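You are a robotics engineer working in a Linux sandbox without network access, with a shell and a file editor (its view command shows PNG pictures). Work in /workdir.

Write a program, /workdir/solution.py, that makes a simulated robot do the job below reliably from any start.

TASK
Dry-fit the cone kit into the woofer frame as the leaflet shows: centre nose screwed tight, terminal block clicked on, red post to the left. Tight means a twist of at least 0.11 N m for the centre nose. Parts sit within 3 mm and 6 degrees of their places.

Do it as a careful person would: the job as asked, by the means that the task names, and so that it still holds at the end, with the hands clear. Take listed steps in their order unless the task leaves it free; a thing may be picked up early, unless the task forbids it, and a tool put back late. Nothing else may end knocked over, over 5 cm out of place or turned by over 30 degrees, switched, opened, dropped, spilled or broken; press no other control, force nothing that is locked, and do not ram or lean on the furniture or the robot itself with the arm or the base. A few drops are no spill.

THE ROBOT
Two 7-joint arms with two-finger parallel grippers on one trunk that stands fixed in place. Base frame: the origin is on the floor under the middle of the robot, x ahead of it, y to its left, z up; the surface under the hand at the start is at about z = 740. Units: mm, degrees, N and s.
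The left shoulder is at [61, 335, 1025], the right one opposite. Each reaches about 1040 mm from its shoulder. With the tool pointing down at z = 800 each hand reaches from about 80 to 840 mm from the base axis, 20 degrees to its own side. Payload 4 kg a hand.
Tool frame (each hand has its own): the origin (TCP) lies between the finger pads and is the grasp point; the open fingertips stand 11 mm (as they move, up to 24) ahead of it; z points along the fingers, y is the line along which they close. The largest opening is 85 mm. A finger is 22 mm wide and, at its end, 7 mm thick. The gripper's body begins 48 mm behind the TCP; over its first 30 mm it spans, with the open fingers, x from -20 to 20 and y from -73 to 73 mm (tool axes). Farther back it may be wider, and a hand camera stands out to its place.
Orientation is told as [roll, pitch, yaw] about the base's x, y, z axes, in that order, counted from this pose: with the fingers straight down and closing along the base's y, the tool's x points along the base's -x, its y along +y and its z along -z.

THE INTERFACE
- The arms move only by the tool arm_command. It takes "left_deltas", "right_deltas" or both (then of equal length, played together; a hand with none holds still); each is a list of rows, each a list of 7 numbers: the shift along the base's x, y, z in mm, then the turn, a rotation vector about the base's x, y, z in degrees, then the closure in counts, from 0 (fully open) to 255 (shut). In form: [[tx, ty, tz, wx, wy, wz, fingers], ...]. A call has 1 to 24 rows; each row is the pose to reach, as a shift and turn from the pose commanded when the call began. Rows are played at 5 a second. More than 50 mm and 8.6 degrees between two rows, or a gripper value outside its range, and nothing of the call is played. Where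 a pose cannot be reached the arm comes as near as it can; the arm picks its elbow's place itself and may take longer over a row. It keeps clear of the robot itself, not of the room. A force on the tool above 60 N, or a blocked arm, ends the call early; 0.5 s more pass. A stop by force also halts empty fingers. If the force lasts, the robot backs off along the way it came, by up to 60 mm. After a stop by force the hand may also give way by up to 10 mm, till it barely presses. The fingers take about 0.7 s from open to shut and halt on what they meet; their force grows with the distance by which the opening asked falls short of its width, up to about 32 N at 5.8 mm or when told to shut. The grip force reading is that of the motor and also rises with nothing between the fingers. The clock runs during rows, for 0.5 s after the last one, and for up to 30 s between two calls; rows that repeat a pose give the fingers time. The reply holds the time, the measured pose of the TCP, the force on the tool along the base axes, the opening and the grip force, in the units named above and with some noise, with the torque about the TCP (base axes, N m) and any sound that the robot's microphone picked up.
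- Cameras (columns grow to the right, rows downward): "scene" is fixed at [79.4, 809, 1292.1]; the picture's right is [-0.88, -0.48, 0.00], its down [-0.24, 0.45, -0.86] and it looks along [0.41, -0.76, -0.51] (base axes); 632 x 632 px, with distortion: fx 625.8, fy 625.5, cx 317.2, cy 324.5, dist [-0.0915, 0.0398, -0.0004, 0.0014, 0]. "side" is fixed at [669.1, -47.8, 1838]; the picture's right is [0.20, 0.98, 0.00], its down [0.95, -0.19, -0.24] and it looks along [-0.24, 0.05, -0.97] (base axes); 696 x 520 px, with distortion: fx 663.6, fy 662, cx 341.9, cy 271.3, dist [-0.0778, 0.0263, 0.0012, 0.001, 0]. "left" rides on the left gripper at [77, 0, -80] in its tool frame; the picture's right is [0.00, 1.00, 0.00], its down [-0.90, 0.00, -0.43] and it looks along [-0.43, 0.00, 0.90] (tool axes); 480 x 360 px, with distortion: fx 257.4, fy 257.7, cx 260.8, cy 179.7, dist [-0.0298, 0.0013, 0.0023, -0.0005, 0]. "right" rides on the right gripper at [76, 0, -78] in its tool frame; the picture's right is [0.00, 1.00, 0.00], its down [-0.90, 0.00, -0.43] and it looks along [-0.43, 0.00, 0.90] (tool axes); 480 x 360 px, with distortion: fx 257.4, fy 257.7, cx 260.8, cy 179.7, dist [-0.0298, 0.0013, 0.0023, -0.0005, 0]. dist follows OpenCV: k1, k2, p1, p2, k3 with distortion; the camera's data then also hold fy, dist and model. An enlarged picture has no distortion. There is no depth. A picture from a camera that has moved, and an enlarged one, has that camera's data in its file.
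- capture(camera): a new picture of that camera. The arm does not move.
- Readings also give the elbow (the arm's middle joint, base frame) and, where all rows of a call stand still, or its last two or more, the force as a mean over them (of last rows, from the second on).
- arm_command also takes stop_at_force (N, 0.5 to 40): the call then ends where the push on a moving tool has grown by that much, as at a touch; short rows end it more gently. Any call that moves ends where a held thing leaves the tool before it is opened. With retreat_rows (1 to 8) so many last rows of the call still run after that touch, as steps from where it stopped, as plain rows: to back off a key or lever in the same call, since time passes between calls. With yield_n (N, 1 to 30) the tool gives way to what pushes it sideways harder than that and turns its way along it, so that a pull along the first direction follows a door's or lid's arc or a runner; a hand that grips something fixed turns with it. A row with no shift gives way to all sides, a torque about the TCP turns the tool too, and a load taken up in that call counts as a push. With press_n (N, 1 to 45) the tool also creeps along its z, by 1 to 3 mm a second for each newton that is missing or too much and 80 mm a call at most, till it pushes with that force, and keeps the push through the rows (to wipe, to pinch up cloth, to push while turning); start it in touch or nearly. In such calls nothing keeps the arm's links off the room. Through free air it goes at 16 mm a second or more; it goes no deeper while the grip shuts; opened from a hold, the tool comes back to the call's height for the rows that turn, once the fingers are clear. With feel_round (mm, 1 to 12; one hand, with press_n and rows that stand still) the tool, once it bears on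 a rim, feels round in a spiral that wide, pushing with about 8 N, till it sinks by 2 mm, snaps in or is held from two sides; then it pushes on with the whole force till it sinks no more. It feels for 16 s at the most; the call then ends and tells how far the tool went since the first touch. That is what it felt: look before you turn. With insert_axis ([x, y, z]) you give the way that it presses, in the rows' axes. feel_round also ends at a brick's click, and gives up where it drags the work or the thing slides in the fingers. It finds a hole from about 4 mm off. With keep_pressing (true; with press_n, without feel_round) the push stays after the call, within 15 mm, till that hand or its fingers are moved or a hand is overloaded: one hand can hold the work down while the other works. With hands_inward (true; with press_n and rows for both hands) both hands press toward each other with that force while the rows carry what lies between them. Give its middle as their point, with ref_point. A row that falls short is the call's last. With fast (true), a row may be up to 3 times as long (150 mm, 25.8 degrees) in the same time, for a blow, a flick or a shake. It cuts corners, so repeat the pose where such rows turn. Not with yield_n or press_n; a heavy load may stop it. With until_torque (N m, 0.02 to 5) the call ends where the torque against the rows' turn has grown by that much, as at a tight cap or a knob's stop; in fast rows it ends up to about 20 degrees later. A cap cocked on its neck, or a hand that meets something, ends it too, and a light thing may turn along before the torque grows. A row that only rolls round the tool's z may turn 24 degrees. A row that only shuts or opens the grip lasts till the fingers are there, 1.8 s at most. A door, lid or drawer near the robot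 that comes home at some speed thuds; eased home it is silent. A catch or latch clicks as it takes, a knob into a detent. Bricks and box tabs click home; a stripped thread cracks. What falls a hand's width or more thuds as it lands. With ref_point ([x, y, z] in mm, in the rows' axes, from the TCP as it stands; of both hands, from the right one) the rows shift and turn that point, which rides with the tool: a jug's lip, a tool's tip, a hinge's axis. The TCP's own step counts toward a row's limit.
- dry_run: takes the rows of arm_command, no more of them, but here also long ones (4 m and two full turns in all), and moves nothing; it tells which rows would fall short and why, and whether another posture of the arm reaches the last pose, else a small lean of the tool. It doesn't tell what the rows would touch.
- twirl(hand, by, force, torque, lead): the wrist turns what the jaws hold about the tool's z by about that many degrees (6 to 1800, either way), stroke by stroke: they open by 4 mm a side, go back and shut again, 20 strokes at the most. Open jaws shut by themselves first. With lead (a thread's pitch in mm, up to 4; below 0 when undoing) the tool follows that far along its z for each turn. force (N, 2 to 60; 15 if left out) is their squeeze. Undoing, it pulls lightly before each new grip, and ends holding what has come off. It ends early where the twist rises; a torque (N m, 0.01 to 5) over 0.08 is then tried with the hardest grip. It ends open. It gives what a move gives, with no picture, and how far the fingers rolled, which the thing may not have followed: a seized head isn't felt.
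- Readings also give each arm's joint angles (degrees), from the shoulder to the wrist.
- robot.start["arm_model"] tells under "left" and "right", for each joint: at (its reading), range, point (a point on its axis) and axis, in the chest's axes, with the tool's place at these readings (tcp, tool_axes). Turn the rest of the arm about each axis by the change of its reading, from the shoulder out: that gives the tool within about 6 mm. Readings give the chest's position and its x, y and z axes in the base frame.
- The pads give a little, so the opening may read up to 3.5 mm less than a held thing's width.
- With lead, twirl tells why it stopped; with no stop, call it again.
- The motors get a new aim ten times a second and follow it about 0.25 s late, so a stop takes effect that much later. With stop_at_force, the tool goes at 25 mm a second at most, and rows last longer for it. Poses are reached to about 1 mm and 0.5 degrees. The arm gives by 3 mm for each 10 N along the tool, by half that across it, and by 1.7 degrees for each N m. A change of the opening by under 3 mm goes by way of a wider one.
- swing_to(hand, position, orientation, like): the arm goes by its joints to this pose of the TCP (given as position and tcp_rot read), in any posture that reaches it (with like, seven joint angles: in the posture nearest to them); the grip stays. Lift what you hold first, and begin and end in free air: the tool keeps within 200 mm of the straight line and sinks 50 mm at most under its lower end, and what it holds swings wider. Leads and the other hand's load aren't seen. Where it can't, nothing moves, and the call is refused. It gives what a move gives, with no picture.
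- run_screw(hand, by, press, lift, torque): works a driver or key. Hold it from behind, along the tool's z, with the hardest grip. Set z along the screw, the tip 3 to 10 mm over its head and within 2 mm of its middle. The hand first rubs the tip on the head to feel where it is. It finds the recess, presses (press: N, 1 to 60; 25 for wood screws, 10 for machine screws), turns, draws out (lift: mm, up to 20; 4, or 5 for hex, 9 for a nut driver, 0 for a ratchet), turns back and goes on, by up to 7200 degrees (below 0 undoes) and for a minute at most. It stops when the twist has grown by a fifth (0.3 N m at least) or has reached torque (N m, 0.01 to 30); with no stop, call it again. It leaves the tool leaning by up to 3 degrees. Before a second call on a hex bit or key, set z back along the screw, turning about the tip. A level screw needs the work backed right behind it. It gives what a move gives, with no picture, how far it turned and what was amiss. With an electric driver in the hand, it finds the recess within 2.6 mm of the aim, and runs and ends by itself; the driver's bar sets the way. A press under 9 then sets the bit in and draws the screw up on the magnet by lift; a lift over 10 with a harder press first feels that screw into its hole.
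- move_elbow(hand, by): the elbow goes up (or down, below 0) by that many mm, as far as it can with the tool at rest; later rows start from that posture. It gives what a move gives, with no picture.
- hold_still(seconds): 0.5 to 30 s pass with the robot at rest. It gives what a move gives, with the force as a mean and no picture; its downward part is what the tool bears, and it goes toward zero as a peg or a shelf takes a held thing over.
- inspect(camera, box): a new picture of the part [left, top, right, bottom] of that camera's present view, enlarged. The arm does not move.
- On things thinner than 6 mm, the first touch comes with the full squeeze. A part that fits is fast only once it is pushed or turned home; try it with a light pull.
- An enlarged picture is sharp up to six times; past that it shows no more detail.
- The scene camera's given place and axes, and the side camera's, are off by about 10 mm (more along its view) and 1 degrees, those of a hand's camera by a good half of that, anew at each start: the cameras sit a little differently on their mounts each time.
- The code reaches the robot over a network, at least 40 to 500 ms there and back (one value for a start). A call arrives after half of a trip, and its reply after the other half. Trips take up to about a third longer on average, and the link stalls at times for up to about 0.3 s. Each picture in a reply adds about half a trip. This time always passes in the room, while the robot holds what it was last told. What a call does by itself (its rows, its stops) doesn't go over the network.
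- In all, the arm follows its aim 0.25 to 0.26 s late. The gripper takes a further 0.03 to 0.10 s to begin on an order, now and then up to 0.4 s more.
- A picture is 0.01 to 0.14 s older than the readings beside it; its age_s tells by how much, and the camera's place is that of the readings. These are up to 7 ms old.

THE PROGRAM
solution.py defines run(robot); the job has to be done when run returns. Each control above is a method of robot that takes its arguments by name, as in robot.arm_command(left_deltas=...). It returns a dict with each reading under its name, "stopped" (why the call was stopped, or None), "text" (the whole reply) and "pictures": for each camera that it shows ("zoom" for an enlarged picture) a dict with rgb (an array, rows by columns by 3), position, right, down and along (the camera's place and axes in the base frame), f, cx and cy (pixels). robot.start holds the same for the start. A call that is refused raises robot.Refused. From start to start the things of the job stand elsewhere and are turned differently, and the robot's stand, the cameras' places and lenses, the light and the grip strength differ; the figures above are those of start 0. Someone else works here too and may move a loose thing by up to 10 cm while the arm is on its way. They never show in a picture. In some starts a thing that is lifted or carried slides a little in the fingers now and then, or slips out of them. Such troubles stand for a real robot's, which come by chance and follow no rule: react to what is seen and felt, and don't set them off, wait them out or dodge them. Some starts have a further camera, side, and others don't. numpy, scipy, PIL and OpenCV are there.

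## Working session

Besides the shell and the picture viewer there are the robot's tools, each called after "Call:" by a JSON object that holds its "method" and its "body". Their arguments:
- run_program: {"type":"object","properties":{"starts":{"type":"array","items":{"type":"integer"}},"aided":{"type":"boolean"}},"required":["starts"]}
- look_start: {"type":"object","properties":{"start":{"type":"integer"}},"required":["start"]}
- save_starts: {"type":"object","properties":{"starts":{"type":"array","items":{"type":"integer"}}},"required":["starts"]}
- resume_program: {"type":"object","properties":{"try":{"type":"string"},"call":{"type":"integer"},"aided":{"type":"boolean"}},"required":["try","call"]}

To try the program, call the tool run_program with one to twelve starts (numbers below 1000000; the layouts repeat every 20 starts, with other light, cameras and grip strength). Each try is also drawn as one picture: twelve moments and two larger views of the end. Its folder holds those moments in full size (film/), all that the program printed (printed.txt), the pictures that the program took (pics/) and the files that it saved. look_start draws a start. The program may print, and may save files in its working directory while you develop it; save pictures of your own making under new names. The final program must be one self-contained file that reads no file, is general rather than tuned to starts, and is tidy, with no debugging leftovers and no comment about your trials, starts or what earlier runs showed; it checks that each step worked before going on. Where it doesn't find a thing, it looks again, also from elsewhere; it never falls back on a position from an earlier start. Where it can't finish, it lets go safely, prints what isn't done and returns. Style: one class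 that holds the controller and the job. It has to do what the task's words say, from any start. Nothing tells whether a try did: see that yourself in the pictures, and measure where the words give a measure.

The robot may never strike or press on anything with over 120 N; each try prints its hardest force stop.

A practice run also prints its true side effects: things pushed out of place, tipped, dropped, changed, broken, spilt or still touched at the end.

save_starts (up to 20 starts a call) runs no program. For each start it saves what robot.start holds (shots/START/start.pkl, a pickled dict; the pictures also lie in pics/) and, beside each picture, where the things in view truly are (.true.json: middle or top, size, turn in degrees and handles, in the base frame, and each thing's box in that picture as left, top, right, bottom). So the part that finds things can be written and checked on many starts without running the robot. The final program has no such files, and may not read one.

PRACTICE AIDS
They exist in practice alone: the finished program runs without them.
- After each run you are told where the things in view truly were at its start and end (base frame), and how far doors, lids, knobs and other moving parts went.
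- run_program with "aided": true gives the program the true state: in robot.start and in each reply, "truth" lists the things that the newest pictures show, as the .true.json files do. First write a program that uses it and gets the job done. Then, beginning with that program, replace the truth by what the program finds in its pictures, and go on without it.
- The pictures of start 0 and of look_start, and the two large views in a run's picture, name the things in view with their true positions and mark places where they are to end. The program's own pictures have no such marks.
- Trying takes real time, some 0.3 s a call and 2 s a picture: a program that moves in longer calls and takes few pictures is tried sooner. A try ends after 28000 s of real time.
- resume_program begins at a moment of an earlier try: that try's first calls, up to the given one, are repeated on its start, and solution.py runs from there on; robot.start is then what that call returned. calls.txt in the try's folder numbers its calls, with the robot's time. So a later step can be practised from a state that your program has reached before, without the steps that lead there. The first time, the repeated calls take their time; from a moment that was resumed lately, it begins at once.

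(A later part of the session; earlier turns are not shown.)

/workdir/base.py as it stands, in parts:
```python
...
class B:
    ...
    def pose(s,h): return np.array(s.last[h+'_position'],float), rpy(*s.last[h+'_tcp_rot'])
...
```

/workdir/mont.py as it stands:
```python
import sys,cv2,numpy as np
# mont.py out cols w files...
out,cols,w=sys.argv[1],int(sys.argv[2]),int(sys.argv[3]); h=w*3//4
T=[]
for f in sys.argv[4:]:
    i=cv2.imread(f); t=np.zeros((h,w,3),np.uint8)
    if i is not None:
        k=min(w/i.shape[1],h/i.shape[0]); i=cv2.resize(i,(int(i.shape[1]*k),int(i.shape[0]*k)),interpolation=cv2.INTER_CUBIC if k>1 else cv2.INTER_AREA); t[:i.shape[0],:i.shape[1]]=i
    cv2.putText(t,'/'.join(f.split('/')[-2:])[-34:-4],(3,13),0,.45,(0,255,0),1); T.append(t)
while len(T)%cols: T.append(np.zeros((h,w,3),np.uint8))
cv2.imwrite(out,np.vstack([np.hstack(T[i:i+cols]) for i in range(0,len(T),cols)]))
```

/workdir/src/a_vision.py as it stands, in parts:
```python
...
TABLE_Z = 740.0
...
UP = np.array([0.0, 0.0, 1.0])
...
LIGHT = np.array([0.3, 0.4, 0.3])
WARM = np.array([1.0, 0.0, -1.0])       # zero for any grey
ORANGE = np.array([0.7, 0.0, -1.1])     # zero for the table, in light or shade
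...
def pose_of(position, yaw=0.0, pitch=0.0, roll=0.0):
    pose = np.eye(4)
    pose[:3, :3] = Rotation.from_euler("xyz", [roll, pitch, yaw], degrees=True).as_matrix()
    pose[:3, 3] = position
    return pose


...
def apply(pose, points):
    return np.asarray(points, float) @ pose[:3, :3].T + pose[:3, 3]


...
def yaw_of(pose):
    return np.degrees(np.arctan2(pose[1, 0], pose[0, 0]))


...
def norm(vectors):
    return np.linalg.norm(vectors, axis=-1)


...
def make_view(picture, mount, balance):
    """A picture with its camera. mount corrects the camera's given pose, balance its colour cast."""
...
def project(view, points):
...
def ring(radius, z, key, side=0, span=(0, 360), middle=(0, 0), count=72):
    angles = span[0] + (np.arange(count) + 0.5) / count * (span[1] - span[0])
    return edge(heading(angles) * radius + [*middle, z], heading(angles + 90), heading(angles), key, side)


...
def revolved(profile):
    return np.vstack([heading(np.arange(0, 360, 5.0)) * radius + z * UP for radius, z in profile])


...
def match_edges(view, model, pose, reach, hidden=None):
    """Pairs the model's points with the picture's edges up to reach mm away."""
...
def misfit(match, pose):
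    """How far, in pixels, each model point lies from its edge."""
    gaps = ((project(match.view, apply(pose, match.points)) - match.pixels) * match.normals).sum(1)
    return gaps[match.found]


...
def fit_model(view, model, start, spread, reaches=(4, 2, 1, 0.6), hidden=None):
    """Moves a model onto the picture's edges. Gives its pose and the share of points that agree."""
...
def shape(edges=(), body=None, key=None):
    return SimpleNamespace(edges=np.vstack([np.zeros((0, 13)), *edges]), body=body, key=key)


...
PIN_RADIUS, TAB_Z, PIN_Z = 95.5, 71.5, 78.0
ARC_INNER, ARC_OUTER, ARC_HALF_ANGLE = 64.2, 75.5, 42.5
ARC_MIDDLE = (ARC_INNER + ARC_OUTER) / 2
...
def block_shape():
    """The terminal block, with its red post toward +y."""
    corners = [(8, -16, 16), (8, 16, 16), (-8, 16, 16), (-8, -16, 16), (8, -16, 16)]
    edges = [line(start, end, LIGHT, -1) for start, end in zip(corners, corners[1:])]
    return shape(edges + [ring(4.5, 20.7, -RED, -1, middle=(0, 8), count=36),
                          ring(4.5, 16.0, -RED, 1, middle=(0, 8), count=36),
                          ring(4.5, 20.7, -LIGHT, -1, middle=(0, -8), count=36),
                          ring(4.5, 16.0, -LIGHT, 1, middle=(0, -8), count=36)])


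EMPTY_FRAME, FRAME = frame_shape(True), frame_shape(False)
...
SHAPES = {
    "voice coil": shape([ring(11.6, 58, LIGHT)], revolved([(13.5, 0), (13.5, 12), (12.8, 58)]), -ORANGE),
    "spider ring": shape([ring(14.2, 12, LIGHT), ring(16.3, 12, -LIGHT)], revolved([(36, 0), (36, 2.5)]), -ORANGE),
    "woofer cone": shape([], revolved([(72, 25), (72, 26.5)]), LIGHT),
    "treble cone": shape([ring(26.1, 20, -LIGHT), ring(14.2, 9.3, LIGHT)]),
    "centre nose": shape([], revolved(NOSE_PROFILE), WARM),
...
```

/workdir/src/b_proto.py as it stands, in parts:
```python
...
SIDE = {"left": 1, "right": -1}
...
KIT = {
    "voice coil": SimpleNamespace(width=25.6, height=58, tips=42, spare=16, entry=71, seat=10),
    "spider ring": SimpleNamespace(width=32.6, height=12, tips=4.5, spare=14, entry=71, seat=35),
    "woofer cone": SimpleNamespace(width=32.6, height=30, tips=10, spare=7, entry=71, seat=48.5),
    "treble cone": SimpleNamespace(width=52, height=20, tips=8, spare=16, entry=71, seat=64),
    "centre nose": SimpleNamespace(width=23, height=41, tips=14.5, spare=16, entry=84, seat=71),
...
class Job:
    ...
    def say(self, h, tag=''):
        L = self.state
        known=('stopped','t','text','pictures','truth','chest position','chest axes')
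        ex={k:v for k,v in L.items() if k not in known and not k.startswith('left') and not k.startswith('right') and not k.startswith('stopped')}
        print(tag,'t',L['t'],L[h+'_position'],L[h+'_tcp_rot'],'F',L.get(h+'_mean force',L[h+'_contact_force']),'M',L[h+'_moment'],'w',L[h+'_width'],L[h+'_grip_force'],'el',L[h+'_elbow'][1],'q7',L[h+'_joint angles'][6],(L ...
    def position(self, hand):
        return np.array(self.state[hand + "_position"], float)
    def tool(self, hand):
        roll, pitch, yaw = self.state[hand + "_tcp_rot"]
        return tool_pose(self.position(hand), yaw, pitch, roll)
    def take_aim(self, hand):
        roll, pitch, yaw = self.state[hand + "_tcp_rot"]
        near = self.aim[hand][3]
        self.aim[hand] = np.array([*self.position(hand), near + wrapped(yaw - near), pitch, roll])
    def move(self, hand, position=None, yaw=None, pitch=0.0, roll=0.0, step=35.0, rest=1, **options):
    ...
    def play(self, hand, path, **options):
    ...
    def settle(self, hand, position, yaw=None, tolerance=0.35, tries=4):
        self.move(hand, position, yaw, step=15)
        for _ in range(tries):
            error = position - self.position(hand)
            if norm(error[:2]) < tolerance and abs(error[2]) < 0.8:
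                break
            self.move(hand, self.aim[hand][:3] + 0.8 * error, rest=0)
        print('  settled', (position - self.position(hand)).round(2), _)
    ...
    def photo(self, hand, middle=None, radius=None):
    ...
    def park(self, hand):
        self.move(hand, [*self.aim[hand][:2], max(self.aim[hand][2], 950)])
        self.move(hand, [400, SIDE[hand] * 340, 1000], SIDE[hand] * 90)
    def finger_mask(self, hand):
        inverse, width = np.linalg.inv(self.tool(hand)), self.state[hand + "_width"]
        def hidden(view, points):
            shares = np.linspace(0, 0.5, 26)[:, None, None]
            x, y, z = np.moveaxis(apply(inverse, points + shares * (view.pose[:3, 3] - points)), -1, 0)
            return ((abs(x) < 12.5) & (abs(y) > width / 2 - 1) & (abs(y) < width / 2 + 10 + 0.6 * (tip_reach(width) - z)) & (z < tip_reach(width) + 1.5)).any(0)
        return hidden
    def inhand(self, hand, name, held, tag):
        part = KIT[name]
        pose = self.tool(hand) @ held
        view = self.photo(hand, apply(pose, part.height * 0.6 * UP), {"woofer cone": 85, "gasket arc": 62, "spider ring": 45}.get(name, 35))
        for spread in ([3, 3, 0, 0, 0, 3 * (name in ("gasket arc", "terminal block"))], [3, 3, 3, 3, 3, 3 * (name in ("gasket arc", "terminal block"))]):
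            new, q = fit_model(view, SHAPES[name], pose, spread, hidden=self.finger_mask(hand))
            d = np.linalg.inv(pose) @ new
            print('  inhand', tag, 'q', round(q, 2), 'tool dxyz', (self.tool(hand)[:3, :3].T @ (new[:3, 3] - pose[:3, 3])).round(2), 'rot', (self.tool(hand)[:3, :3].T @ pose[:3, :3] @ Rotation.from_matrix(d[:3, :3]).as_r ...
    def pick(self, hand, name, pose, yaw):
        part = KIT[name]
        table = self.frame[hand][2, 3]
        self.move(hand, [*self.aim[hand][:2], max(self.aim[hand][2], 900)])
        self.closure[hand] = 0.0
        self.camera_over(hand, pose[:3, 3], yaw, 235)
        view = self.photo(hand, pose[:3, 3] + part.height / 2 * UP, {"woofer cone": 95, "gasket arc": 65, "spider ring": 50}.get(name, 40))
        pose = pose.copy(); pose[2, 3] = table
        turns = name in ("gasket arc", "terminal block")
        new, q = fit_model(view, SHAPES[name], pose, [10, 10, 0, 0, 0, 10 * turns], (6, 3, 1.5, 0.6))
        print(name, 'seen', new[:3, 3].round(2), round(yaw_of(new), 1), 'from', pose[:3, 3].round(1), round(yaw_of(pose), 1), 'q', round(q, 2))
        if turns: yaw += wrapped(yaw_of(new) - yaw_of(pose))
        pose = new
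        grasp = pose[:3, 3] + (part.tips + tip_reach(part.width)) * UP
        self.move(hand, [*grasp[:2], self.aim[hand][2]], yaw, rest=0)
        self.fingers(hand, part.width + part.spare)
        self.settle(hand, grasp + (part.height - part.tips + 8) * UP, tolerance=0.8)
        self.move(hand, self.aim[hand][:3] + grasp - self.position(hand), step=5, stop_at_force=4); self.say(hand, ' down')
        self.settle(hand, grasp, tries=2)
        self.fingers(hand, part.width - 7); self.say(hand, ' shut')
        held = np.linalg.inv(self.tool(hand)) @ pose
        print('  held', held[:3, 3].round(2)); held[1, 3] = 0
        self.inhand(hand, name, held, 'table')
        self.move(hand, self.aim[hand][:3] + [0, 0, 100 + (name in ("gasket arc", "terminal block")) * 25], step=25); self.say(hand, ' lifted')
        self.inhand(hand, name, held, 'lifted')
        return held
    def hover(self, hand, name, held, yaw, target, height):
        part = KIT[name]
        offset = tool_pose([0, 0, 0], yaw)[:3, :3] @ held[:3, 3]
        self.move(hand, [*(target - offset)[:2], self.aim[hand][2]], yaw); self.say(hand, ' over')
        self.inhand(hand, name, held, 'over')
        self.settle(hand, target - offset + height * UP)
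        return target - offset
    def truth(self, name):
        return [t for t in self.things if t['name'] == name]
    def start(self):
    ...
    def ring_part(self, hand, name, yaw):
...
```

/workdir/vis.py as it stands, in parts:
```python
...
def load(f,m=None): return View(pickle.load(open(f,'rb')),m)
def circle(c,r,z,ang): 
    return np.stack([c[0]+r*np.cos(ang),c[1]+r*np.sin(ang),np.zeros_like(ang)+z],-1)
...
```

```bash
cd /workdir; cut -c1-260 runs/005_start0/printed.txt
```

```text
BALANCE left [1.176, 1.186, 1.143]
BALANCE right [1.575, 1.509, 1.362]
cal t 8.6 [566.3, 71.9, 973.3] [0.0, 0.0, -70.2] F [0.09, 0.16, -0.3] M [0.0, 0.01, -0.02] w 85.3 0.0 el -172.6 q7 60.5  
0.89 0.89 [474.9  51.9 724. ]
cal t 11.5 [451.8, -33.3, 909.7] [0.1, 21.8, -60.3] F [0.1, 0.04, -0.04] M [0.01, -0.01, 0.01] w 85.3 0.1 el -374.5 q7 74.4  
0.72 0.8 [473.7  56.9 722.6]
cal t 16.1 [421.5, 125.3, 974.2] [0.2, -0.1, -150.1] F [-0.07, -0.06, 0.29] M [0.0, 0.03, 0.02] w 85.3 0.0 el -142.5 q7 -29.0  
0.86 0.84 [472.2  60.9 723.4]
cal t 19.8 [440.5, 9.3, 934.6] [0.1, -9.7, 149.9] F [-0.05, -0.21, -0.29] M [-0.03, -0.03, 0.02] w 85.3 0.0 el -207.9 q7 -66.6  
0.7 0.76 [474.9  68.5 725.3]
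cal t 24.1 [464.5, 39.3, 893.8] [0.2, 0.0, -124.9] F [0.15, -0.01, -0.04] M [0.0, 0.01, 0.03] w 85.3 0.0 el -198.7 q7 -0.4  
0.89 0.88 [471.9  58.3 724.1]
MOUNT right [4.54, 2.214, -15.078, 0.139, 0.181, 0.144] FRAME [479.3, 59.04, 738.51] -0.03 0.236
cal t 32.6 [404.6, 104.1, 974.7] [0.1, 0.1, 70.2] F [0.02, 0.12, -0.03] M [0.02, -0.01, 0.0] w 85.0 0.1 el 301.7 q7 66.9  
0.82 0.94 [477.4  56.5 734.5]
cal t 35.6 [575.1, 84.5, 908.6] [0.0, 21.9, 60.3] F [0.19, -0.18, 0.27] M [0.0, 0.02, -0.01] w 85.0 0.0 el 339.5 q7 97.1  
0.82 0.98 [477.   58.  736.5]
cal t 40.3 [507.5, 143.5, 973.5] [-0.1, 0.0, 149.9] F [0.35, 0.34, -0.16] M [0.01, -0.03, 0.0] w 85.0 0.2 el 268.2 q7 6.4  
0.85 1.0 [481.9  58.1 735. ]
cal t 44.0 [503.5, 1.3, 933.7] [-0.2, -10.1, -150.1] F [0.27, 0.22, 0.23] M [-0.04, -0.01, 0.0] w 85.0 0.1 el 171.9 q7 -55.5  
0.68 1.0 [484.8  62.2 733.9]
cal t 48.3 [464.2, 81.4, 893.2] [0.0, -0.2, 125.3] F [-0.1, 0.09, -0.1] M [-0.04, 0.0, -0.01] w 85.0 0.0 el 243.6 q7 17.0  
0.73 0.98 [482.   56.7 735.1]
MOUNT left [-0.721, 6.154, -2.139, 0.109, 0.089, -0.825] FRAME [480.46, 61.15, 739.52] -0.04 0.169
voice coil seen [594.42  -1.14 739.52] 0.0 from [595.   -3.  739.5] 0.0 q 0.38
  settled [-0.28 -0.34  0.27] 0
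 down t 60.6 [594.2, -1.7, 805.4] [0.2, -0.3, 45.2] F [-0.5, -0.3, -0.6] M [-0.01, -0.04, -0.06] w 41.8 0.0 el 206.5 q7 89.0  
  settled [ 0.22  0.46 -0.23] 1
 shut t 64.7 [594.2, -1.6, 805.6] [0.1, -0.3, 45.2] F [-0.22, 0.16, 0.16] M [0.0, 0.0, 0.02] w 26.6 31.4 el 207.7 q7 89.0  
  held [-1.300e-01  5.000e-02  6.609e+01]
  inhand table q 0.74 tool dxyz [-0.75  0.92  0.01] rot [ 0. -0. -0.]
  inhand table q 0.61 tool dxyz [ 1.16  0.83 -5.68] rot [-0.1 -1.8 -0. ]
 lifted t 67.1 [594.2, -1.5, 906.8] [0.1, 0.1, 45.2] F [-0.8, -0.3, -0.1] M [0.01, -0.03, 0.02] w 26.6 30.9 el 215.9 q7 91.5  
  inhand lifted q 0.71 tool dxyz [-0.84  0.73  0.01] rot [0. 0. 0.]
  inhand lifted q 0.57 tool dxyz [ 1.1   0.62 -5.77] rot [-0.  -1.8 -0. ]
 over t 69.9 [480.0, 60.7, 907.1] [-0.2, 0.0, 90.1] F [-0.3, 0.0, -0.1] M [0.03, -0.02, 0.0] w 26.6 31.2 el 253.5 q7 46.7  
  inhand over q 0.72 tool dxyz [-0.64 -0.04  0.  ] rot [ 0. -0.  0.]
  inhand over q 0.73 tool dxyz [ 0.8  -0.1  -4.78] rot [ 0.7 -2.  -0. ]
  settled [ 0.46 -0.38 -0.1 ] 3
 inserted t 78.2 [479.9, 61.3, 822.3] [-0.1, -0.1, 90.0] F [-0.3, -1.1, -0.6] M [-0.01, 0.03, -0.01] w 26.6 31.1 el 230.7 q7 44.4 stopped in row 17 (left hand): the force on the tool changed by as much as was asked; the  
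  foot at [-0.56  0.28 16.7 ]
 still t 79.3 [480.2, 61.4, 822.5] [-0.2, 0.1, 90.0] F [-0.26, -2.45, -0.44] M [-0.03, 0.01, 0.01] w 26.6 31.2 el 232.7 q7 44.5  
  inhand seated q 0.74 tool dxyz [-0.93 -0.05  0.  ] rot [-0.  0.  0.]
  inhand seated q 0.73 tool dxyz [ 0.81  0.08 -5.08] rot [ 0.5 -2.2 -0. ]
TRUTH [('voice coil', [480.0, 61.0, 781.0], 119.0, 0, [752.0, 810.0]), ('woofer frame', [466.0, 60.0, 782.0], -90.0, 0, [740.0, 824.0])]
spider ring seen [417.21 443.29 739.52] 0.0 from [417.  442.  739.5] 0.0 q 0.98
  settled [-0.49  0.19 -0.34] 0
 down t 98.3 [416.5, 443.4, 768.2] [0.0, 0.2, 90.0] F [-0.2, -0.3, 0.2] M [0.01, -0.02, 0.0] w 46.2 0.1 el 443.1 q7 92.6  
  settled [ 0.01 -0.31  0.26] 1
 shut t 102.3 [417.1, 443.6, 767.1] [0.0, 0.2, 90.0] F [0.01, -0.18, -0.17] M [0.0, 0.01, -0.02] w 32.6 31.2 el 443.8 q7 92.6  
  held [ 0.22 -0.11 27.58]
  inhand table q 0.81 tool dxyz [-0.06 -0.42 -0.  ] rot [0. 0. 0.]
  inhand table q 0.87 tool dxyz [-0.45 -0.44  0.56] rot [-0.3 -0.9 -0. ]
 lifted t 104.7 [417.1, 444.4, 866.3] [0.0, 0.2, 90.0] F [0.1, 0.3, 0.4] M [0.0, -0.01, -0.02] w 32.6 31.2 el 424.7 q7 97.3  
  inhand lifted q 0.62 tool dxyz [ 0.15 -0.24  0.  ] rot [0. 0. 0.]
  inhand lifted q 0.66 tool dxyz [ 0.07 -0.26  0.16] rot [ 0.2 -0.6  0. ]
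 over t 108.7 [481.3, 62.5, 865.8] [0.0, 0.2, 90.0] F [-0.3, 0.3, -0.1] M [-0.01, 0.03, 0.02] w 32.6 31.0 el 239.3 q7 47.4  
  inhand over q 0.67 tool dxyz [ 0.38 -0.06  0.  ] rot [0. 0. 0.]
  inhand over q 0.74 tool dxyz [ 0.18 -0.08  0.23] rot [ 0.4 -1.   0. ]
  settled [-0.34  0.06 -0.3 ] 0
 inserted t 111.1 [480.8, 61.4, 836.7] [0.0, 0.2, 90.0] F [-0.6, -0.7, 0.7] M [0.0, 0.04, 0.01] w 32.6 31.2 el 233.7 q7 46.5 stopped in row 3 (left hand): the force on the tool changed by as much as was asked; the c 
  foot at [3.40e-01 4.00e-02 6.96e+01]
 still t 112.2 [480.8, 61.3, 836.7] [0.0, 0.2, 90.0] F [-0.15, -0.1, -0.1] M [-0.03, 0.04, -0.02] w 32.6 31.3 el 233.7 q7 46.5  
  inhand seated q 0.82 tool dxyz [-0.02 -0.14 -0.  ] rot [0. 0. 0.]
  inhand seated q 0.91 tool dxyz [-0.22 -0.13  0.11] rot [ 0.  -1.2  0. ]
TRUTH [('voice coil', [480.0, 61.0, 781.0], 119.0, 0, [752.0, 810.0]), ('spider ring', [480.0, 61.0, 782.0], 4.0, 0, [776.0, 788.0]), ('woofer frame', [466.0, 60.0, 782.0], -90.0, 0, [740.0, 824.0])]
woofer cone seen [387.6  260.18 739.52] 0.0 from [387.  259.  739.5] 0.0 q 1.0
  settled [-0.3  -0.12 -0.74] 0
 down t 129.8 [387.7, 260.4, 772.6] [0.0, -0.3, 90.0] F [0.9, -0.7, -0.2] M [-0.01, -0.01, 0.01] w 39.6 0.0 el 320.2 q7 60.4  
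  settled [0.9  0.08 0.46] 1
 shut t 134.0 [387.1, 259.6, 772.5] [-0.2, -0.3, 89.9] F [-0.14, -0.47, 1.25] M [0.0, -0.02, -0.02] w 32.9 31.2 el 317.0 q7 60.3  
  held [-0.41 -0.38 32.99]
  inhand table q 0.77 tool dxyz [-0.65 -0.17  0.  ] rot [-0. -0.  0.]
  inhand table q 0.83 tool dxyz [-0.65 -0.18 -0.41] rot [ 0.   0.2 -0. ]
 lifted t 136.4 [387.2, 259.1, 873.2] [0.1, -0.1, 90.0] F [0.1, -0.1, 0.0] M [0.02, 0.01, 0.01] w 32.9 31.7 el 342.9 q7 67.4  
  inhand lifted q 0.94 tool dxyz [-0.63 -0.44  0.  ] rot [-0.  0. -0.]
  inhand lifted q 0.94 tool dxyz [-0.58 -0.41 -0.19] rot [ 0.   0.2 -0. ]
 over t 139.3 [481.2, 60.9, 873.9] [0.2, -0.1, 90.0] F [-0.5, -0.5, 0.4] M [-0.01, -0.01, -0.03] w 32.9 31.3 el 241.3 q7 47.5  
  inhand over q 1.0 tool dxyz [-0.62 -0.5   0.  ] rot [ 0.  0. -0.]
  inhand over q 0.98 tool dxyz [-0.59 -0.49 -0.22] rot [ 0.1  0.2 -0. ]
  settled [-0.14  0.24  0.4 ] 1
 inserted t 142.5 [481.0, 59.9, 842.6] [0.2, -0.1, 90.0] F [1.1, -0.8, 0.7] M [-0.01, 0.01, 0.02] w 32.9 31.0 el 231.0 q7 46.6 stopped in row 3 (left hand): the force on the tool changed by as much as was asked; the c 
  foot at [ 0.54 -0.84 70.1 ]
 still t 143.6 [481.1, 59.8, 842.6] [0.2, -0.1, 90.0] F [0.04, -0.39, 0.1] M [0.02, -0.01, -0.03] w 32.9 31.0 el 231.0 q7 46.6  
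  inhand seated q 0.79 tool dxyz [-0.39 -0.05  0.  ] rot [ 0.  0. -0.]
  inhand seated q 0.89 tool dxyz [-0.61 -0.09 -0.22] rot [ 0.1 -0.7  0. ]
TRUTH [('voice coil', [480.0, 60.0, 781.0], 118.0, 0, [752.0, 810.0]), ('spider ring', [480.0, 61.0, 782.0], 4.0, 0, [776.0, 788.0]), ('woofer cone', [480.0, 60.0, 803.0], -2.0, 0, [788.0, 818.0]), ('woofer frame', [466.0, 60.0, 782.0], -90.0, 0, [740.0, 824.0
treble cone seen [548.08 -85.96 738.51] 0.0 from [548.  -85.  738.5] 0.0 q 1.0
  settled [ 0.18 -0.16 -0.09] 1
 down t 166.3 [550.0, -84.7, 765.6] [-0.1, 0.3, -30.2] F [0.4, -0.4, -0.9] M [0.04, -0.01, -0.03] w 67.8 0.1 el -287.1 q7 97.8  
  settled [-0.32 -0.76  0.71] 1
 shut t 169.8 [548.4, -85.3, 767.5] [-0.1, 0.3, -30.3] F [-0.06, -0.12, -0.24] M [-0.03, 0.01, 0.0] w 45.0 0.1 el -285.9 q7 97.8  
  held [-0.21 -0.68 28.99]
  inhand table q 0.06 tool dxyz [-1.27 -0.23 -0.01] rot [ 0.  0. -0.]
  inhand table q 0.06 tool dxyz [-1.38  0.3  -0.11] rot [-1.  -0.5 -0. ]
 lifted t 172.1 [547.5, -84.5, 868.9] [0.1, 0.2, -30.1] F [0.1, 0.7, -0.1] M [0.0, 0.01, 0.0] w 45.0 0.0 el -299.7 q7 101.5  
  inhand lifted q 0.07 tool dxyz [-0.99 -0.57 -0.  ] rot [0. 0. 0.]
  inhand lifted q 0.0 tool dxyz [0. 0. 0.] rot [0. 0. 0.]
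 over t 175.2 [479.5, 59.8, 866.3] [-0.1, 0.2, -90.3] F [-0.3, 0.2, 0.7] M [0.01, 0.03, -0.03] w 45.0 0.0 el -174.5 q7 34.9  
  inhand over q 0.07 tool dxyz [ 0.17 -0.82  0.  ] rot [ 0. -0. -0.]
  inhand over q 0.09 tool dxyz [ 0.11 -0.77  1.7 ] rot [-1.8  2.7 -0. ]
  settled [-0.1  -0.15 -0.5 ] 3
 inserted t 180.5 [479.2, 59.6, 827.2] [-0.1, 0.2, -90.3] F [-0.9, -0.1, -0.3] M [0.0, -0.02, 0.0] w 45.0 0.0 el -166.4 q7 34.1  
  foot at [-0.1   0.35 59.7 ]
 still t 181.5 [479.2, 59.7, 827.4] [-0.1, 0.2, -90.3] F [0.01, -0.03, 0.01] M [-0.02, -0.02, -0.02] w 45.0 0.0 el -166.4 q7 34.1  
  inhand seated q 0.24 tool dxyz [0.43 0.27 0.  ] rot [ 0. -0. -0.]
  inhand seated q 0.27 tool dxyz [-1.8   0.16  2.14] rot [-2.5  2.4 -0. ]
TRUTH [('voice coil', [480.0, 60.0, 781.0], 118.0, 0, [752.0, 810.0]), ('spider ring', [480.0, 61.0, 782.0], 4.0, 0, [776.0, 788.0]), ('woofer cone', [480.0, 60.0, 803.0], -2.0, 0, [788.0, 818.0]), ('woofer frame', [466.0, 60.0, 782.0], -90.0, 0, [740.0, 824.0
```

```bash
cd /workdir/runs/005_start0; ls pics/*zoom.png | xargs -n1 basename | tr '\n' ' '; P=($(ls pics/*zoom.png)); python3 ../../mont.py ../../pics/m1.png 5 320 ${P[@]:10:24}
```

```text
005_zoom.png 007_zoom.png 010_zoom.png 012_zoom.png 015_zoom.png 020_zoom.png 023_zoom.png 025_zoom.png 028_zoom.png 030_zoom.png 034_zoom.png 045_zoom.png 048_zoom.png 050_zoom.png 060_zoom.png 065_zoom.png 070_zoom.png 081_zoom.png 083_zoom.png 086_zoom.png 090_zoom.png 095_zoom.png 100_zoom.png 110_zoom.png 112_zoom.png 115_zoom.png 120_zoom.png 125_zoom.png 132_zoom.png 143_zoom.png 145_zoom.png 148_zoom.png 155_zoom.png 160_zoom.png 
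```

View /workdir/pics/m1.png

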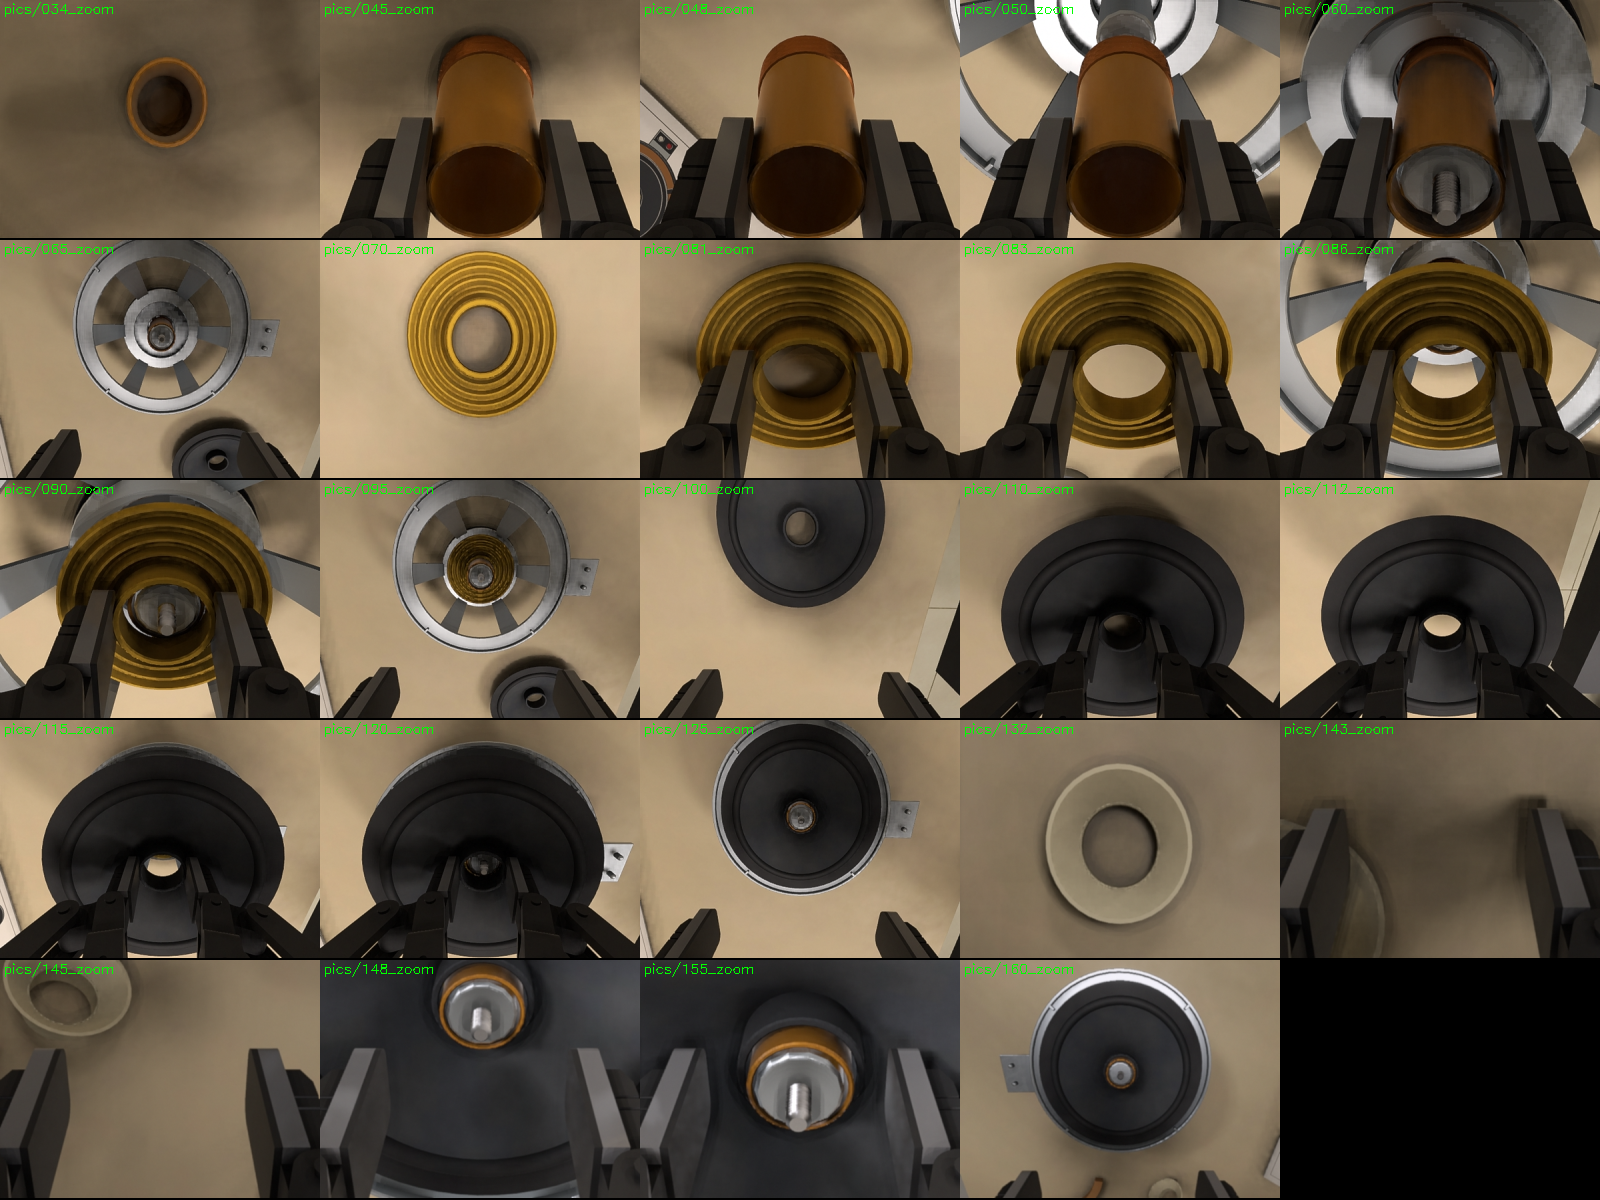

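```bash
cd /workdir; cat > dbg.py <<'E'
import json,re,glob,os,sys
exec(open('/workdir/src/a_vision.py').read())
def runinfo(run):
    t=open(f'/workdir/runs/{run}/printed.txt').read()
    M={h:np.array(json.loads(m)) for h,m in re.findall(r'MOUNT (\w+) (\[.*?\])',t)}
    Bl={h:np.array(json.loads(m)) for h,m in re.findall(r'BALANCE (\w+) (\[.*?\])',t)}
    F={h:pose_of(json.loads(m),float(y)) for h,m,y in re.findall(r'MOUNT (\w+) .*? FRAME (\[.*?\]) (\S+)',t)}
    return M,Bl,F
def pic(run,n):
    f=glob.glob(f'/workdir/runs/{run}/pics/{n:03d}_*.png')[0]
    d=json.load(open(f[:-4]+'.json')); d['rgb']=cv2.imread(f)[...,::-1].copy(); return d
def rview(run,n,hand):
    M,Bl,F=runinfo(run); return make_view(pic(run,n),M.get(hand,np.zeros(6)),Bl.get(hand,np.ones(3)))
def draw(view,model,pose,k=1.5,reach=.6,hidden=None,txt=''):
    im=cv2.resize(np.clip(view.image,0,255).astype(np.uint8)[...,::-1],None,fx=k,fy=k,interpolation=cv2.INTER_CUBIC).copy()
    m=match_edges(view,model,pose,reach,hidden) if model is not None else None
    if m is not None:
        u=project(view,apply(pose,m.points)); g=abs(((u-m.pixels)*m.normals).sum(1))
        for p,ok in zip(u,m.found&(g<max(.8,.35*m.scale))):
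            cv2.circle(im,tuple(np.round(((p+.5)*k-.5)*16).astype(int)),14,(0,255,0) if ok else (0,0,255),-1,shift=4)
    cv2.putText(im,txt,(3,14),0,.5,(255,255,0),1)
    return im
def sheet(T,cols,out='/workdir/pics/m1.png'):
    h=max(t.shape[0] for t in T); w=max(t.shape[1] for t in T)
    T=[cv2.copyMakeBorder(t,0,h-t.shape[0],0,w-t.shape[1],0) for t in T]
    while len(T)%cols: T.append(np.zeros_like(T[0]))
    cv2.imwrite(out,np.vstack([np.hstack(T[i:i+cols]) for i in range(0,len(T),cols)]))
E
cat > t1.py <<'E'
from dbg import *
import pickle
from scipy.optimize import minimize
run='005_start0'; M,Bl,F=runinfo(run)
def pk(n,h): return make_view(pickle.load(open(f'runs/003_start0/{n}.pkl','rb')),M[h],Bl[h])
def tune(views,build,p0,pose0,label):
    # views: list of (view, pose); shape parameters p, xy of each distinct pose
    p=np.array(p0,float); poses=[q.copy() for q in pose0]
    for reach in (2,1,.7,.5):
        for i in range(len(poses)):
            for v,k in views:
                if k==i: poses[i],q=fit_model(v,build(p),poses[i],[5,5,0,0,0,5*(label in('arc','block'))],(reach,)); break
        def cost(p):
            c=0
            for v,k in views:
                m=match_edges(v,build(p),poses[k],reach); g=misfit(m,poses[k])/m.scale
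                c+=(np.log1p((g/(.3*reach))**2).sum()+2.5*(~m.found).sum())/len(m.found)
            return c+.01*((p-p0)**2).sum()
        for it in range(2):
            for j in range(len(p)):
                ds=np.array([0,-.5,-.2,.2,.5])*reach
                p[j]+=ds[np.argmin([cost(p+d*np.eye(len(p))[j]) for d in ds])]
    print(label,p.round(2),[q[:3,3].round(2) for q in poses])
    return [draw(v,build(p),poses[k],.85) for v,k in views]
T=[]
T+=tune([(rview(run,45,'left'),0),(rview(run,34,'left'),0),(pk('coil_obl','right'),1)],
  lambda p:shape([ring(p[0],58,LIGHT,1*0)],revolved([(p[1],0),(p[1],p[2]),(p[3],58)]),-ORANGE),[11.8,14,12,13.3],[pose_of([594.7,-1.7,739.7]),pose_of([594,-3.6,739])],'coil')
T+=tune([(pk('nose_obl','right'),0)],lambda p:shape([],revolved([(11.5,0),(11.5,p[0]),(p[1],28),(p[2],33),(p[3],38),(p[4],41)]),WARM),[22,10.6,8.6,5.5,1.5],[pose_of([659,-271,739])],'nose')
T+=tune([(rview(run,132,'right'),0),(pk('treble_obl','right'),0)],lambda p:shape([ring(p[0],20,-LIGHT),ring(p[1],p[2],LIGHT)]),[26.1,14.2,9.3],[pose_of([548,-86,739])],'treble')
for n,nm,p in (('arc_top','gasket arc',pose_of([535,-228,739],171)),('arc_obl','gasket arc',pose_of([535,-228,739],171)),('block_top','terminal block',pose_of([641.5,-325,739],33)),('block_obl','terminal block',pose_of([641.5,-325,739],33))):
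    v=pk(n,'right'); q,s=fit_model(v,SHAPES[nm],p,[5,5,0,0,0,8]); print(n,q[:3,3].round(2),round(yaw_of(q),1),round(s,2)); T.append(draw(v,SHAPES[nm],q,.85))
for n,nm,p in((81,'spider ring',[417.2,443.4,739.6]),(110,'woofer cone',[387.6,260,739.6])):
    v=rview(run,n,'left'); q,s=fit_model(v,SHAPES[nm],pose_of(p),[5,5,0,0,0,0]); T.append(draw(v,SHAPES[nm],q,.85))
sheet(T,4)
E
python3 t1.py
```

```text
coil [11.66 13.2  12.24 13.06] [array([ 5.943e+02, -2.600e-01,  7.397e+02]), array([594.09,  -3.01, 739.  ])]
nose [22.75 10.66  8.64  5.1   1.3 ] [array([ 660.47, -270.93,  739.  ])]
treble [25.94 14.   10.29] [array([548.06, -85.94, 739.  ])]
arc_top [ 535.24 -229.27  739.  ] 171.0 0.88
arc_obl [ 535.52 -228.6   739.  ] 170.7 0.88
block_top [ 642.1  -325.21  739.  ] 32.8 0.94
block_obl [ 642.99 -324.5   739.  ] 33.0 0.58
```

View /workdir/pics/m1.png

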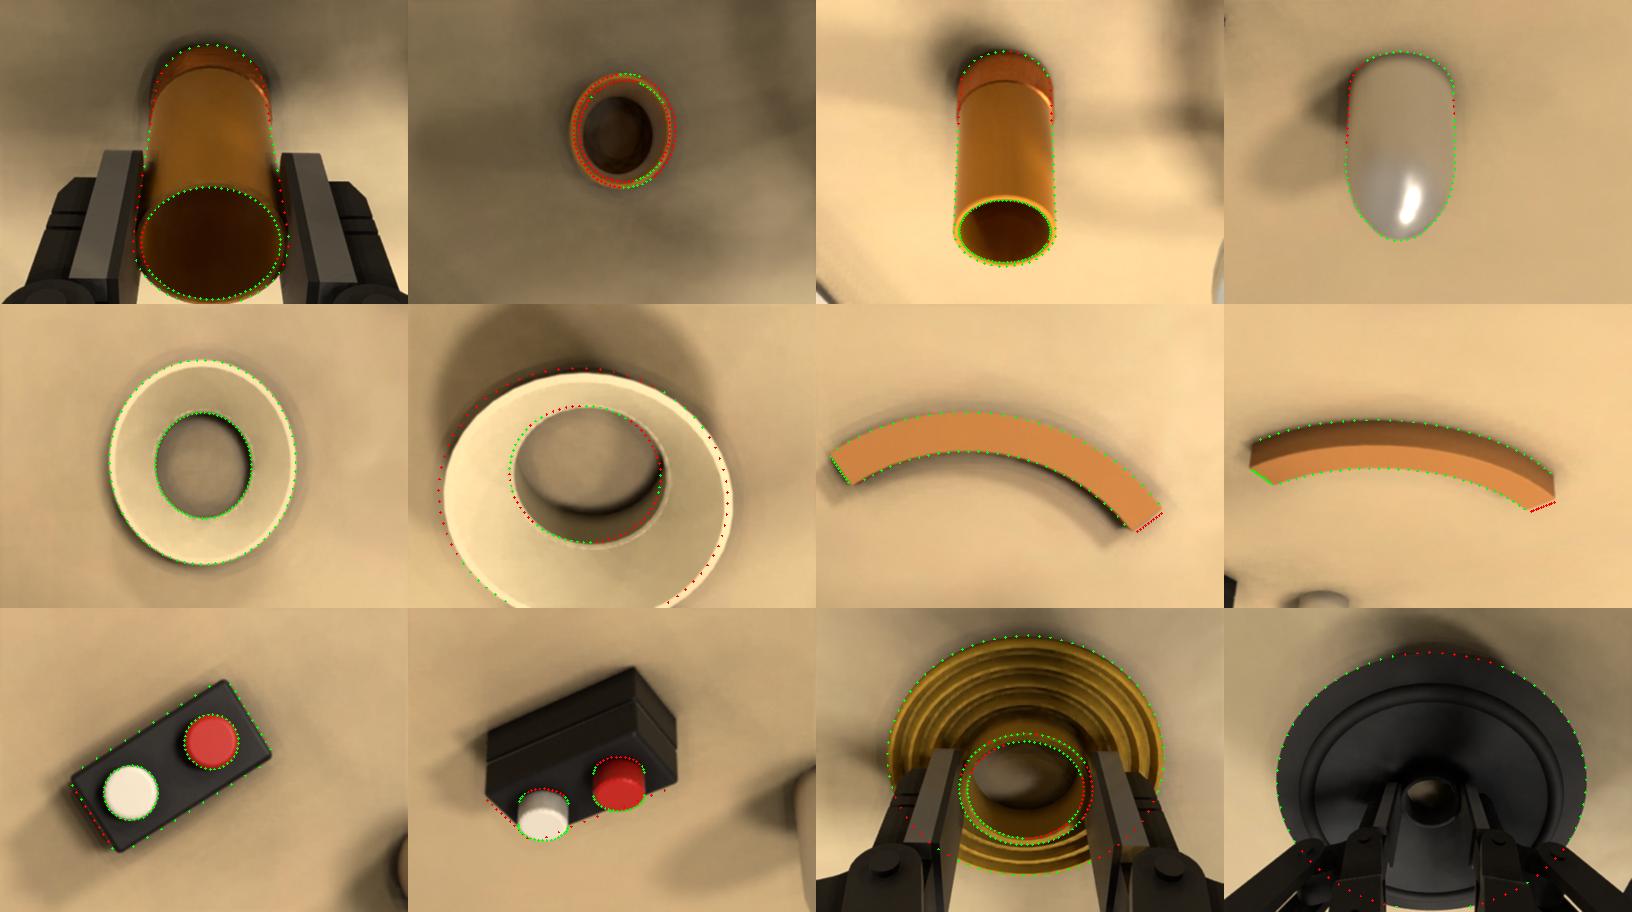

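```bash
cd /workdir; sed -n '100,108p' runs/005_start0/calls.txt | tr '\n' ';'; python3 - <<'E'
s=open('src/a_vision.py').read()
s=s.replace("64.2, 75.5, 42.5","64.2, 75.5, 42.3").replace("(8, -16, 16), (8, 16, 16), (-8, 16, 16), (-8, -16, 16), (8, -16, 16)","(8, -16, 15), (8, 16, 15), (-8, 16, 15), (-8, -16, 15), (8, -16, 15)").replace("4.5, 16.0,","4.5, 15.0,")
s=s.replace("[ring(11.6, 58, LIGHT)], revolved([(13.5, 0), (13.5, 12), (12.8, 58)])","[ring(11.8, 58, LIGHT)], revolved([(13.9, 0), (13.9, 12), (13.2, 58)])")
s=s.replace("ring(26.1, 20, -LIGHT), ring(14.2, 9.3, LIGHT)","ring(26.0, 20, -LIGHT), ring(14.1, 10, LIGHT)")
open('src/a_vision.py','w').write(s)
s=open('src/b_proto.py').read()
s=s.replace("""        self.settle(hand, grasp + (part.height - part.tips + 8) * UP, tolerance=0.8)
""","""        self.move(hand, grasp + (part.height - part.tips + 8) * UP, step=20, rest=2)
        view = self.photo(hand, pose[:3, 3] + part.height / 2 * UP, {"woofer cone": 95, "gasket arc": 65, "spider ring": 50}.get(name, 35))
        new, q = fit_model(view, SHAPES[name], pose, [10, 10, 0, 0, 0, 10 * turns], hidden=self.finger_mask(hand))
        print('  last look', (new[:3, 3] - pose[:3, 3]).round(2), round(yaw_of(new) - yaw_of(pose), 1), 'q', round(q, 2))
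        if q < .4:
            self.things = self.robot.capture(camera='side')['truth'] + self.things
            t = min(self.truth(name), key=lambda t: norm(np.array(t['centre']) - pose[:3, 3]))
            print('MOVED', t)
            return self.pick(hand, name, pose_of([*t['centre'][:2], TABLE_Z], t['yaw'] + 90), yaw)
""")
s=s.replace("""        for spread in ([3, 3, 0, 0, 0, 3 * (name in ("gasket arc", "terminal block"))], [3, 3, 3, 3, 3, 3 * (name in ("gasket arc", "terminal block"))]):""","""        for spread in ([3, 3, 0, 0, 0, 3 * (name in ("gasket arc", "terminal block"))],):""")
s=s.replace("        self.inhand(hand, name, held, 'lifted')\n","")
s+='''
    def resume(self, mounts, frames, balances):
        self.camera_seat = {}; self.things = []
        self.robot.start['pictures'] = {}
        for hand in SIDE:
            self.mount[hand] = np.array(mounts[hand]); self.frame[hand] = pose_of(*frames[hand]); self.balance[hand] = np.array(balances[hand])
            print('BALANCE', hand, balances[hand]); print('MOUNT', hand, mounts[hand], 'FRAME', frames[hand][0], frames[hand][1])
            r = self.robot.capture(camera=hand); picture = r['pictures'][hand]
            self.robot.start['pictures'][hand] = picture
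            self.camera_seat[hand] = np.linalg.inv(self.tool(hand)) @ make_view(picture, np.zeros(6), np.ones(3)).given
        self.things = json.load(open('/workdir/shots/0/pics/000_scene.true.json'))['things'] if False else THINGS
    def text(self):
        print('   TEXT', [l for l in self.state['text'].split('\\n') if not l.startswith(('left_','right_','chest','t:'))])
'''
open('src/b_proto.py','w').write(s)
import json
T=[{k:t[k] for k in('name','centre','yaw')} for t in json.load(open('shots/0/pics/000_scene.true.json'))['things']]
open('src/res0.py','w').write('THINGS='+repr(T)+'''
def resumed(robot):
    j = Job(robot)
    j.resume({'right':[4.54, 2.214, -15.078, 0.139, 0.181, 0.144],'left':[-0.721, 6.154, -2.139, 0.109, 0.089, -0.825]},{'right':([479.3, 59.04, 738.9],-0.03),'left':([480.46, 61.15, 739.52],-0.04)},{'left':[1.176, 1.186, 1.143],'right':[1.575, 1.509, 1.362]})
    return j
''')
E
cat src/a_vision.py src/b_proto.py src/res0.py > solution.py; cat >> solution.py <<'E'
def run(robot):
    j = resumed(robot); h='right'
    j.park('left')
    j.ring_part('right', 'treble cone', -30)
    name='centre nose'; part=KIT[name]
    held=j.pick(h,name,pose_of([660,-270,740]),-60)
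    base=j.hover(h,name,held,-90,j.frame[h][:3,3],part.entry+3)
    j.move(h,j.aim[h][:3]-16*UP,step=2,stop_at_force=3); j.say(h,' nose touch'); print('  foot',(j.position(h)-base).round(2))
    j.inhand(h,name,held,'touch')
    j.play(h,[j.aim[h]]*3,press_n=4); j.say(h,' pressed'); print('  foot',(j.position(h)-base).round(2))
    for i in range(4):
        j.state=robot.twirl(hand=h,by=360,force=20,torque=0.16,lead=1.0); j.take_aim(h); j.say(h,' twirl'); j.text(); print('  foot',(j.position(h)-base).round(2))
        print([(t['centre'],t['yaw'],t['tilt'],t['foot_top_z']) for t in j.state['truth'] if t['name']==name])
        j.inhand(h,name,held,'twirl')
        if j.state['stopped']: break
E
```

```text
100 144.9 s arm_command;101 146.9 s arm_command;102 148.3 s arm_command;103 148.3 s inspect;104 149.5 s hold_still;105 150.4 s arm_command;106 153.4 s arm_command;107 154.4 s arm_command;108 157.9 s arm_command;
```

Call:
{"method": "resume_program", "body": {"try": "005_start0", "call": 104, "aided": true}}

```text
start 0: the program crashed; ended at 10274 s after 7877 calls; force stops 0; side effects: none; picture: runs/006_start0/film.png
truly, at the start (base frame, mm): voice coil middle [595.0, -3.0, 769.0], turned 69.0 degrees; spider ring middle [417.0, 442.0, 746.0], turned -2.0 degrees; woofer cone middle [387.0, 259.0, 755.0], turned -1.0 degrees; treble cone middle [548.0, -85.0, 750.0], turned 114.0 degrees; gasket arc middle [414.0, -143.0, 745.0], turned -142.0 degrees; gasket arc middle [470.0, -402.0, 745.0], turned 118.0 degrees; gasket arc middle [543.0, -230.0, 745.0], turned 81.0 degrees; gasket arc middle [359.0, -275.0, 745.0], turned 64.0 degrees; centre nose middle [660.0, -270.0, 760.0], turned 178.0 degrees; terminal block middle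 [642.0, -324.0, 750.0], turned -57.0 degrees; woofer frame middle [466.0, 60.0, 782.0], turned -90.0 degrees; leaflet middle [799.0, 97.0, 873.0], turned -95.0 degrees
truly, at the end (base frame, mm): voice coil middle [480.0, 60.0, 781.0], turned 116.0 degrees; spider ring middle [481.0, 61.0, 782.0], turned -3.0 degrees; woofer cone middle [479.0, 59.0, 803.0], turned 0.0 degrees; treble cone middle [553.0, -139.0, 750.0], turned 112.0 degrees; gasket arc middle [414.0, -143.0, 745.0], turned -142.0 degrees; gasket arc middle [470.0, -402.0, 745.0], turned 118.0 degrees; gasket arc middle [543.0, -230.0, 745.0], turned 81.0 degrees; gasket arc middle [359.0, -275.0, 745.0], turned 64.0 degrees; centre nose middle [660.0, -270.0, 760.0], turned 178.0 degrees; terminal block middle [642.0, -324.0, 750.0], turned -57.0 degrees; woofer frame middle [466.0, 60.0, 782.0], turned -90.0 degrees; leaflet middle [799.0, 97.0, 873.0], turned -95.0 degrees; bezel ring middle [360.0, 620.0, 755.0], turned -90.0 degrees; round grille middle [460.0, 620.0, 744.0], turned -90.0 degrees; torn driver middle [560.0, 620.0, 754.0], turned -90.0 degrees
 pose_of([*t['centre'][:2], TABLE_Z], t['yaw'] + 90), yaw)
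           ~~~~~~~~~^^^^^^^^^^^^^^^^^^^^^^^^^^^^^^^^^^^^^^^^^^^^^^^^^^^^^^^^^^^^^^^^^^^^^^
  File "solution.py", line 483, in pick
    return self.pick(hand, name, pose_of([*t['centre'][:2], TABLE_Z], t['yaw'] + 90), yaw)
           ~~~~~~~~~^^^^^^^^^^^^^^^^^^^^^^^^^^^^^^^^^^^^^^^^^^^^^^^^^^^^^^^^^^^^^^^^^^^^^^
  [Previous line repeated 981 more times]
  File "solution.py", line 464, in pick
    self.camera_over(hand, pose[:3, 3], yaw, 235)
    ~~~~~~~~~~~~~~~~^^^^^^^^^^^^^^^^^^^^^^^^^^^^^
  File "solution.py", line 428, in camera_over
    return self.move(hand, point - axes @ (distance * sight / norm(sight) + CAMERA_IN_TOOL), yaw, pitch, rest=2)
           ~~~~~~~~~^^^^^^^^^^^^^^^^^^^^^^^^^^^^^^^^^^^^^^^^^^^^^^^^^^^^^^^^^^^^^^^^^^^^^^^^^^^^^^^^^^^^^^^^^^^^
  File "solution.py", line 385, in move
    if not self.play(hand, path[first:first + 21], **options):
           ~~~~~~~~~^^^^^^^^^^^^^^^^^^^^^^^^^^^^^^^^^^^^^^^^^
  File "solution.py", line 394, in play
    self.state = self.robot.arm_command(**{hand + "_deltas": rows}, **options)
                 ~~~~~~~~~~~~~~~~~~~~~~^^^^^^^^^^^^^^^^^^^^^^^^^^^^^^^^^^^^^^^
    ~~~~~~~~~^^^^^^^^^^^^^^^^^^^^^^^^^^^^^^^^^^^^^^^^^^^^^^^^^^^^^^^^^^^^^^^^^^^^^^^^^^^^^^^^^^^^
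    for chunk in iterable:
                 ^^^^^^^^
    yield from _iterencode_dict(o, _current_indent_level)
    yield from chunks
    yield from chunks
    yield from chunks
    yield buf + _floatstr(value)
                ~~~~~~~~~^^^^^^^
RecursionError: maximum recursion depth exceeded
```

```bash
cd /workdir; head -12 runs/006_start0/printed.txt | cut -c1-250; du -sh runs/006_start0; df -h . | tail -1; cd runs/006_start0/pics; ls | sort -n | head -30 | grep png | tr '\n' ' '; for f in $(ls | sort -n | tail -n +60); do rm $f; done
```

```text
BALANCE left [1.176, 1.186, 1.143]
MOUNT left [-0.721, 6.154, -2.139, 0.109, 0.089, -0.825] FRAME [480.46, 61.15, 739.52] -0.04
BALANCE right [1.575, 1.509, 1.362]
MOUNT right [4.54, 2.214, -15.078, 0.139, 0.181, 0.144] FRAME [479.3, 59.04, 738.9] -0.03
treble cone seen [548.43 -85.83 738.9 ] 0.0 from [548.  -85.  738.9] 0.0 q 1.0
  last look [ 3.26 -0.82  0.  ] 0.0 q 0.07
MOVED {'name': 'treble cone', 'centre': [548.0, -85.0, 750.0], 'yaw': 114.0}
treble cone seen [546.94 -85.67 738.9 ] -156.0 from [548.  -85.  738.9] -156.0 q 0.04
  last look [ 1.41 -0.56  0.  ] 0.0 q 0.06
MOVED {'name': 'treble cone', 'centre': [548.0, -85.0, 750.0], 'yaw': 114.0}
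treble cone seen [548.  -85.  738.9] -156.0 from [548.  -85.  738.9] -156.0 q 0.0
  last look [-0.01 -0.79  0.  ] 0.0 q 0.05
737M	runs/006_start0
/dev/vda        252G  2.3G   79G   3% /
128_left.png 129_right.png 135_zoom.png 140_zoom.png 141_side.png 144_zoom.png 149_zoom.png 150_side.png 153_zoom.png 158_zoom.png 159_side.png 162_zoom.png 167_zoom.png 168_side.png 171_zoom.png 
```

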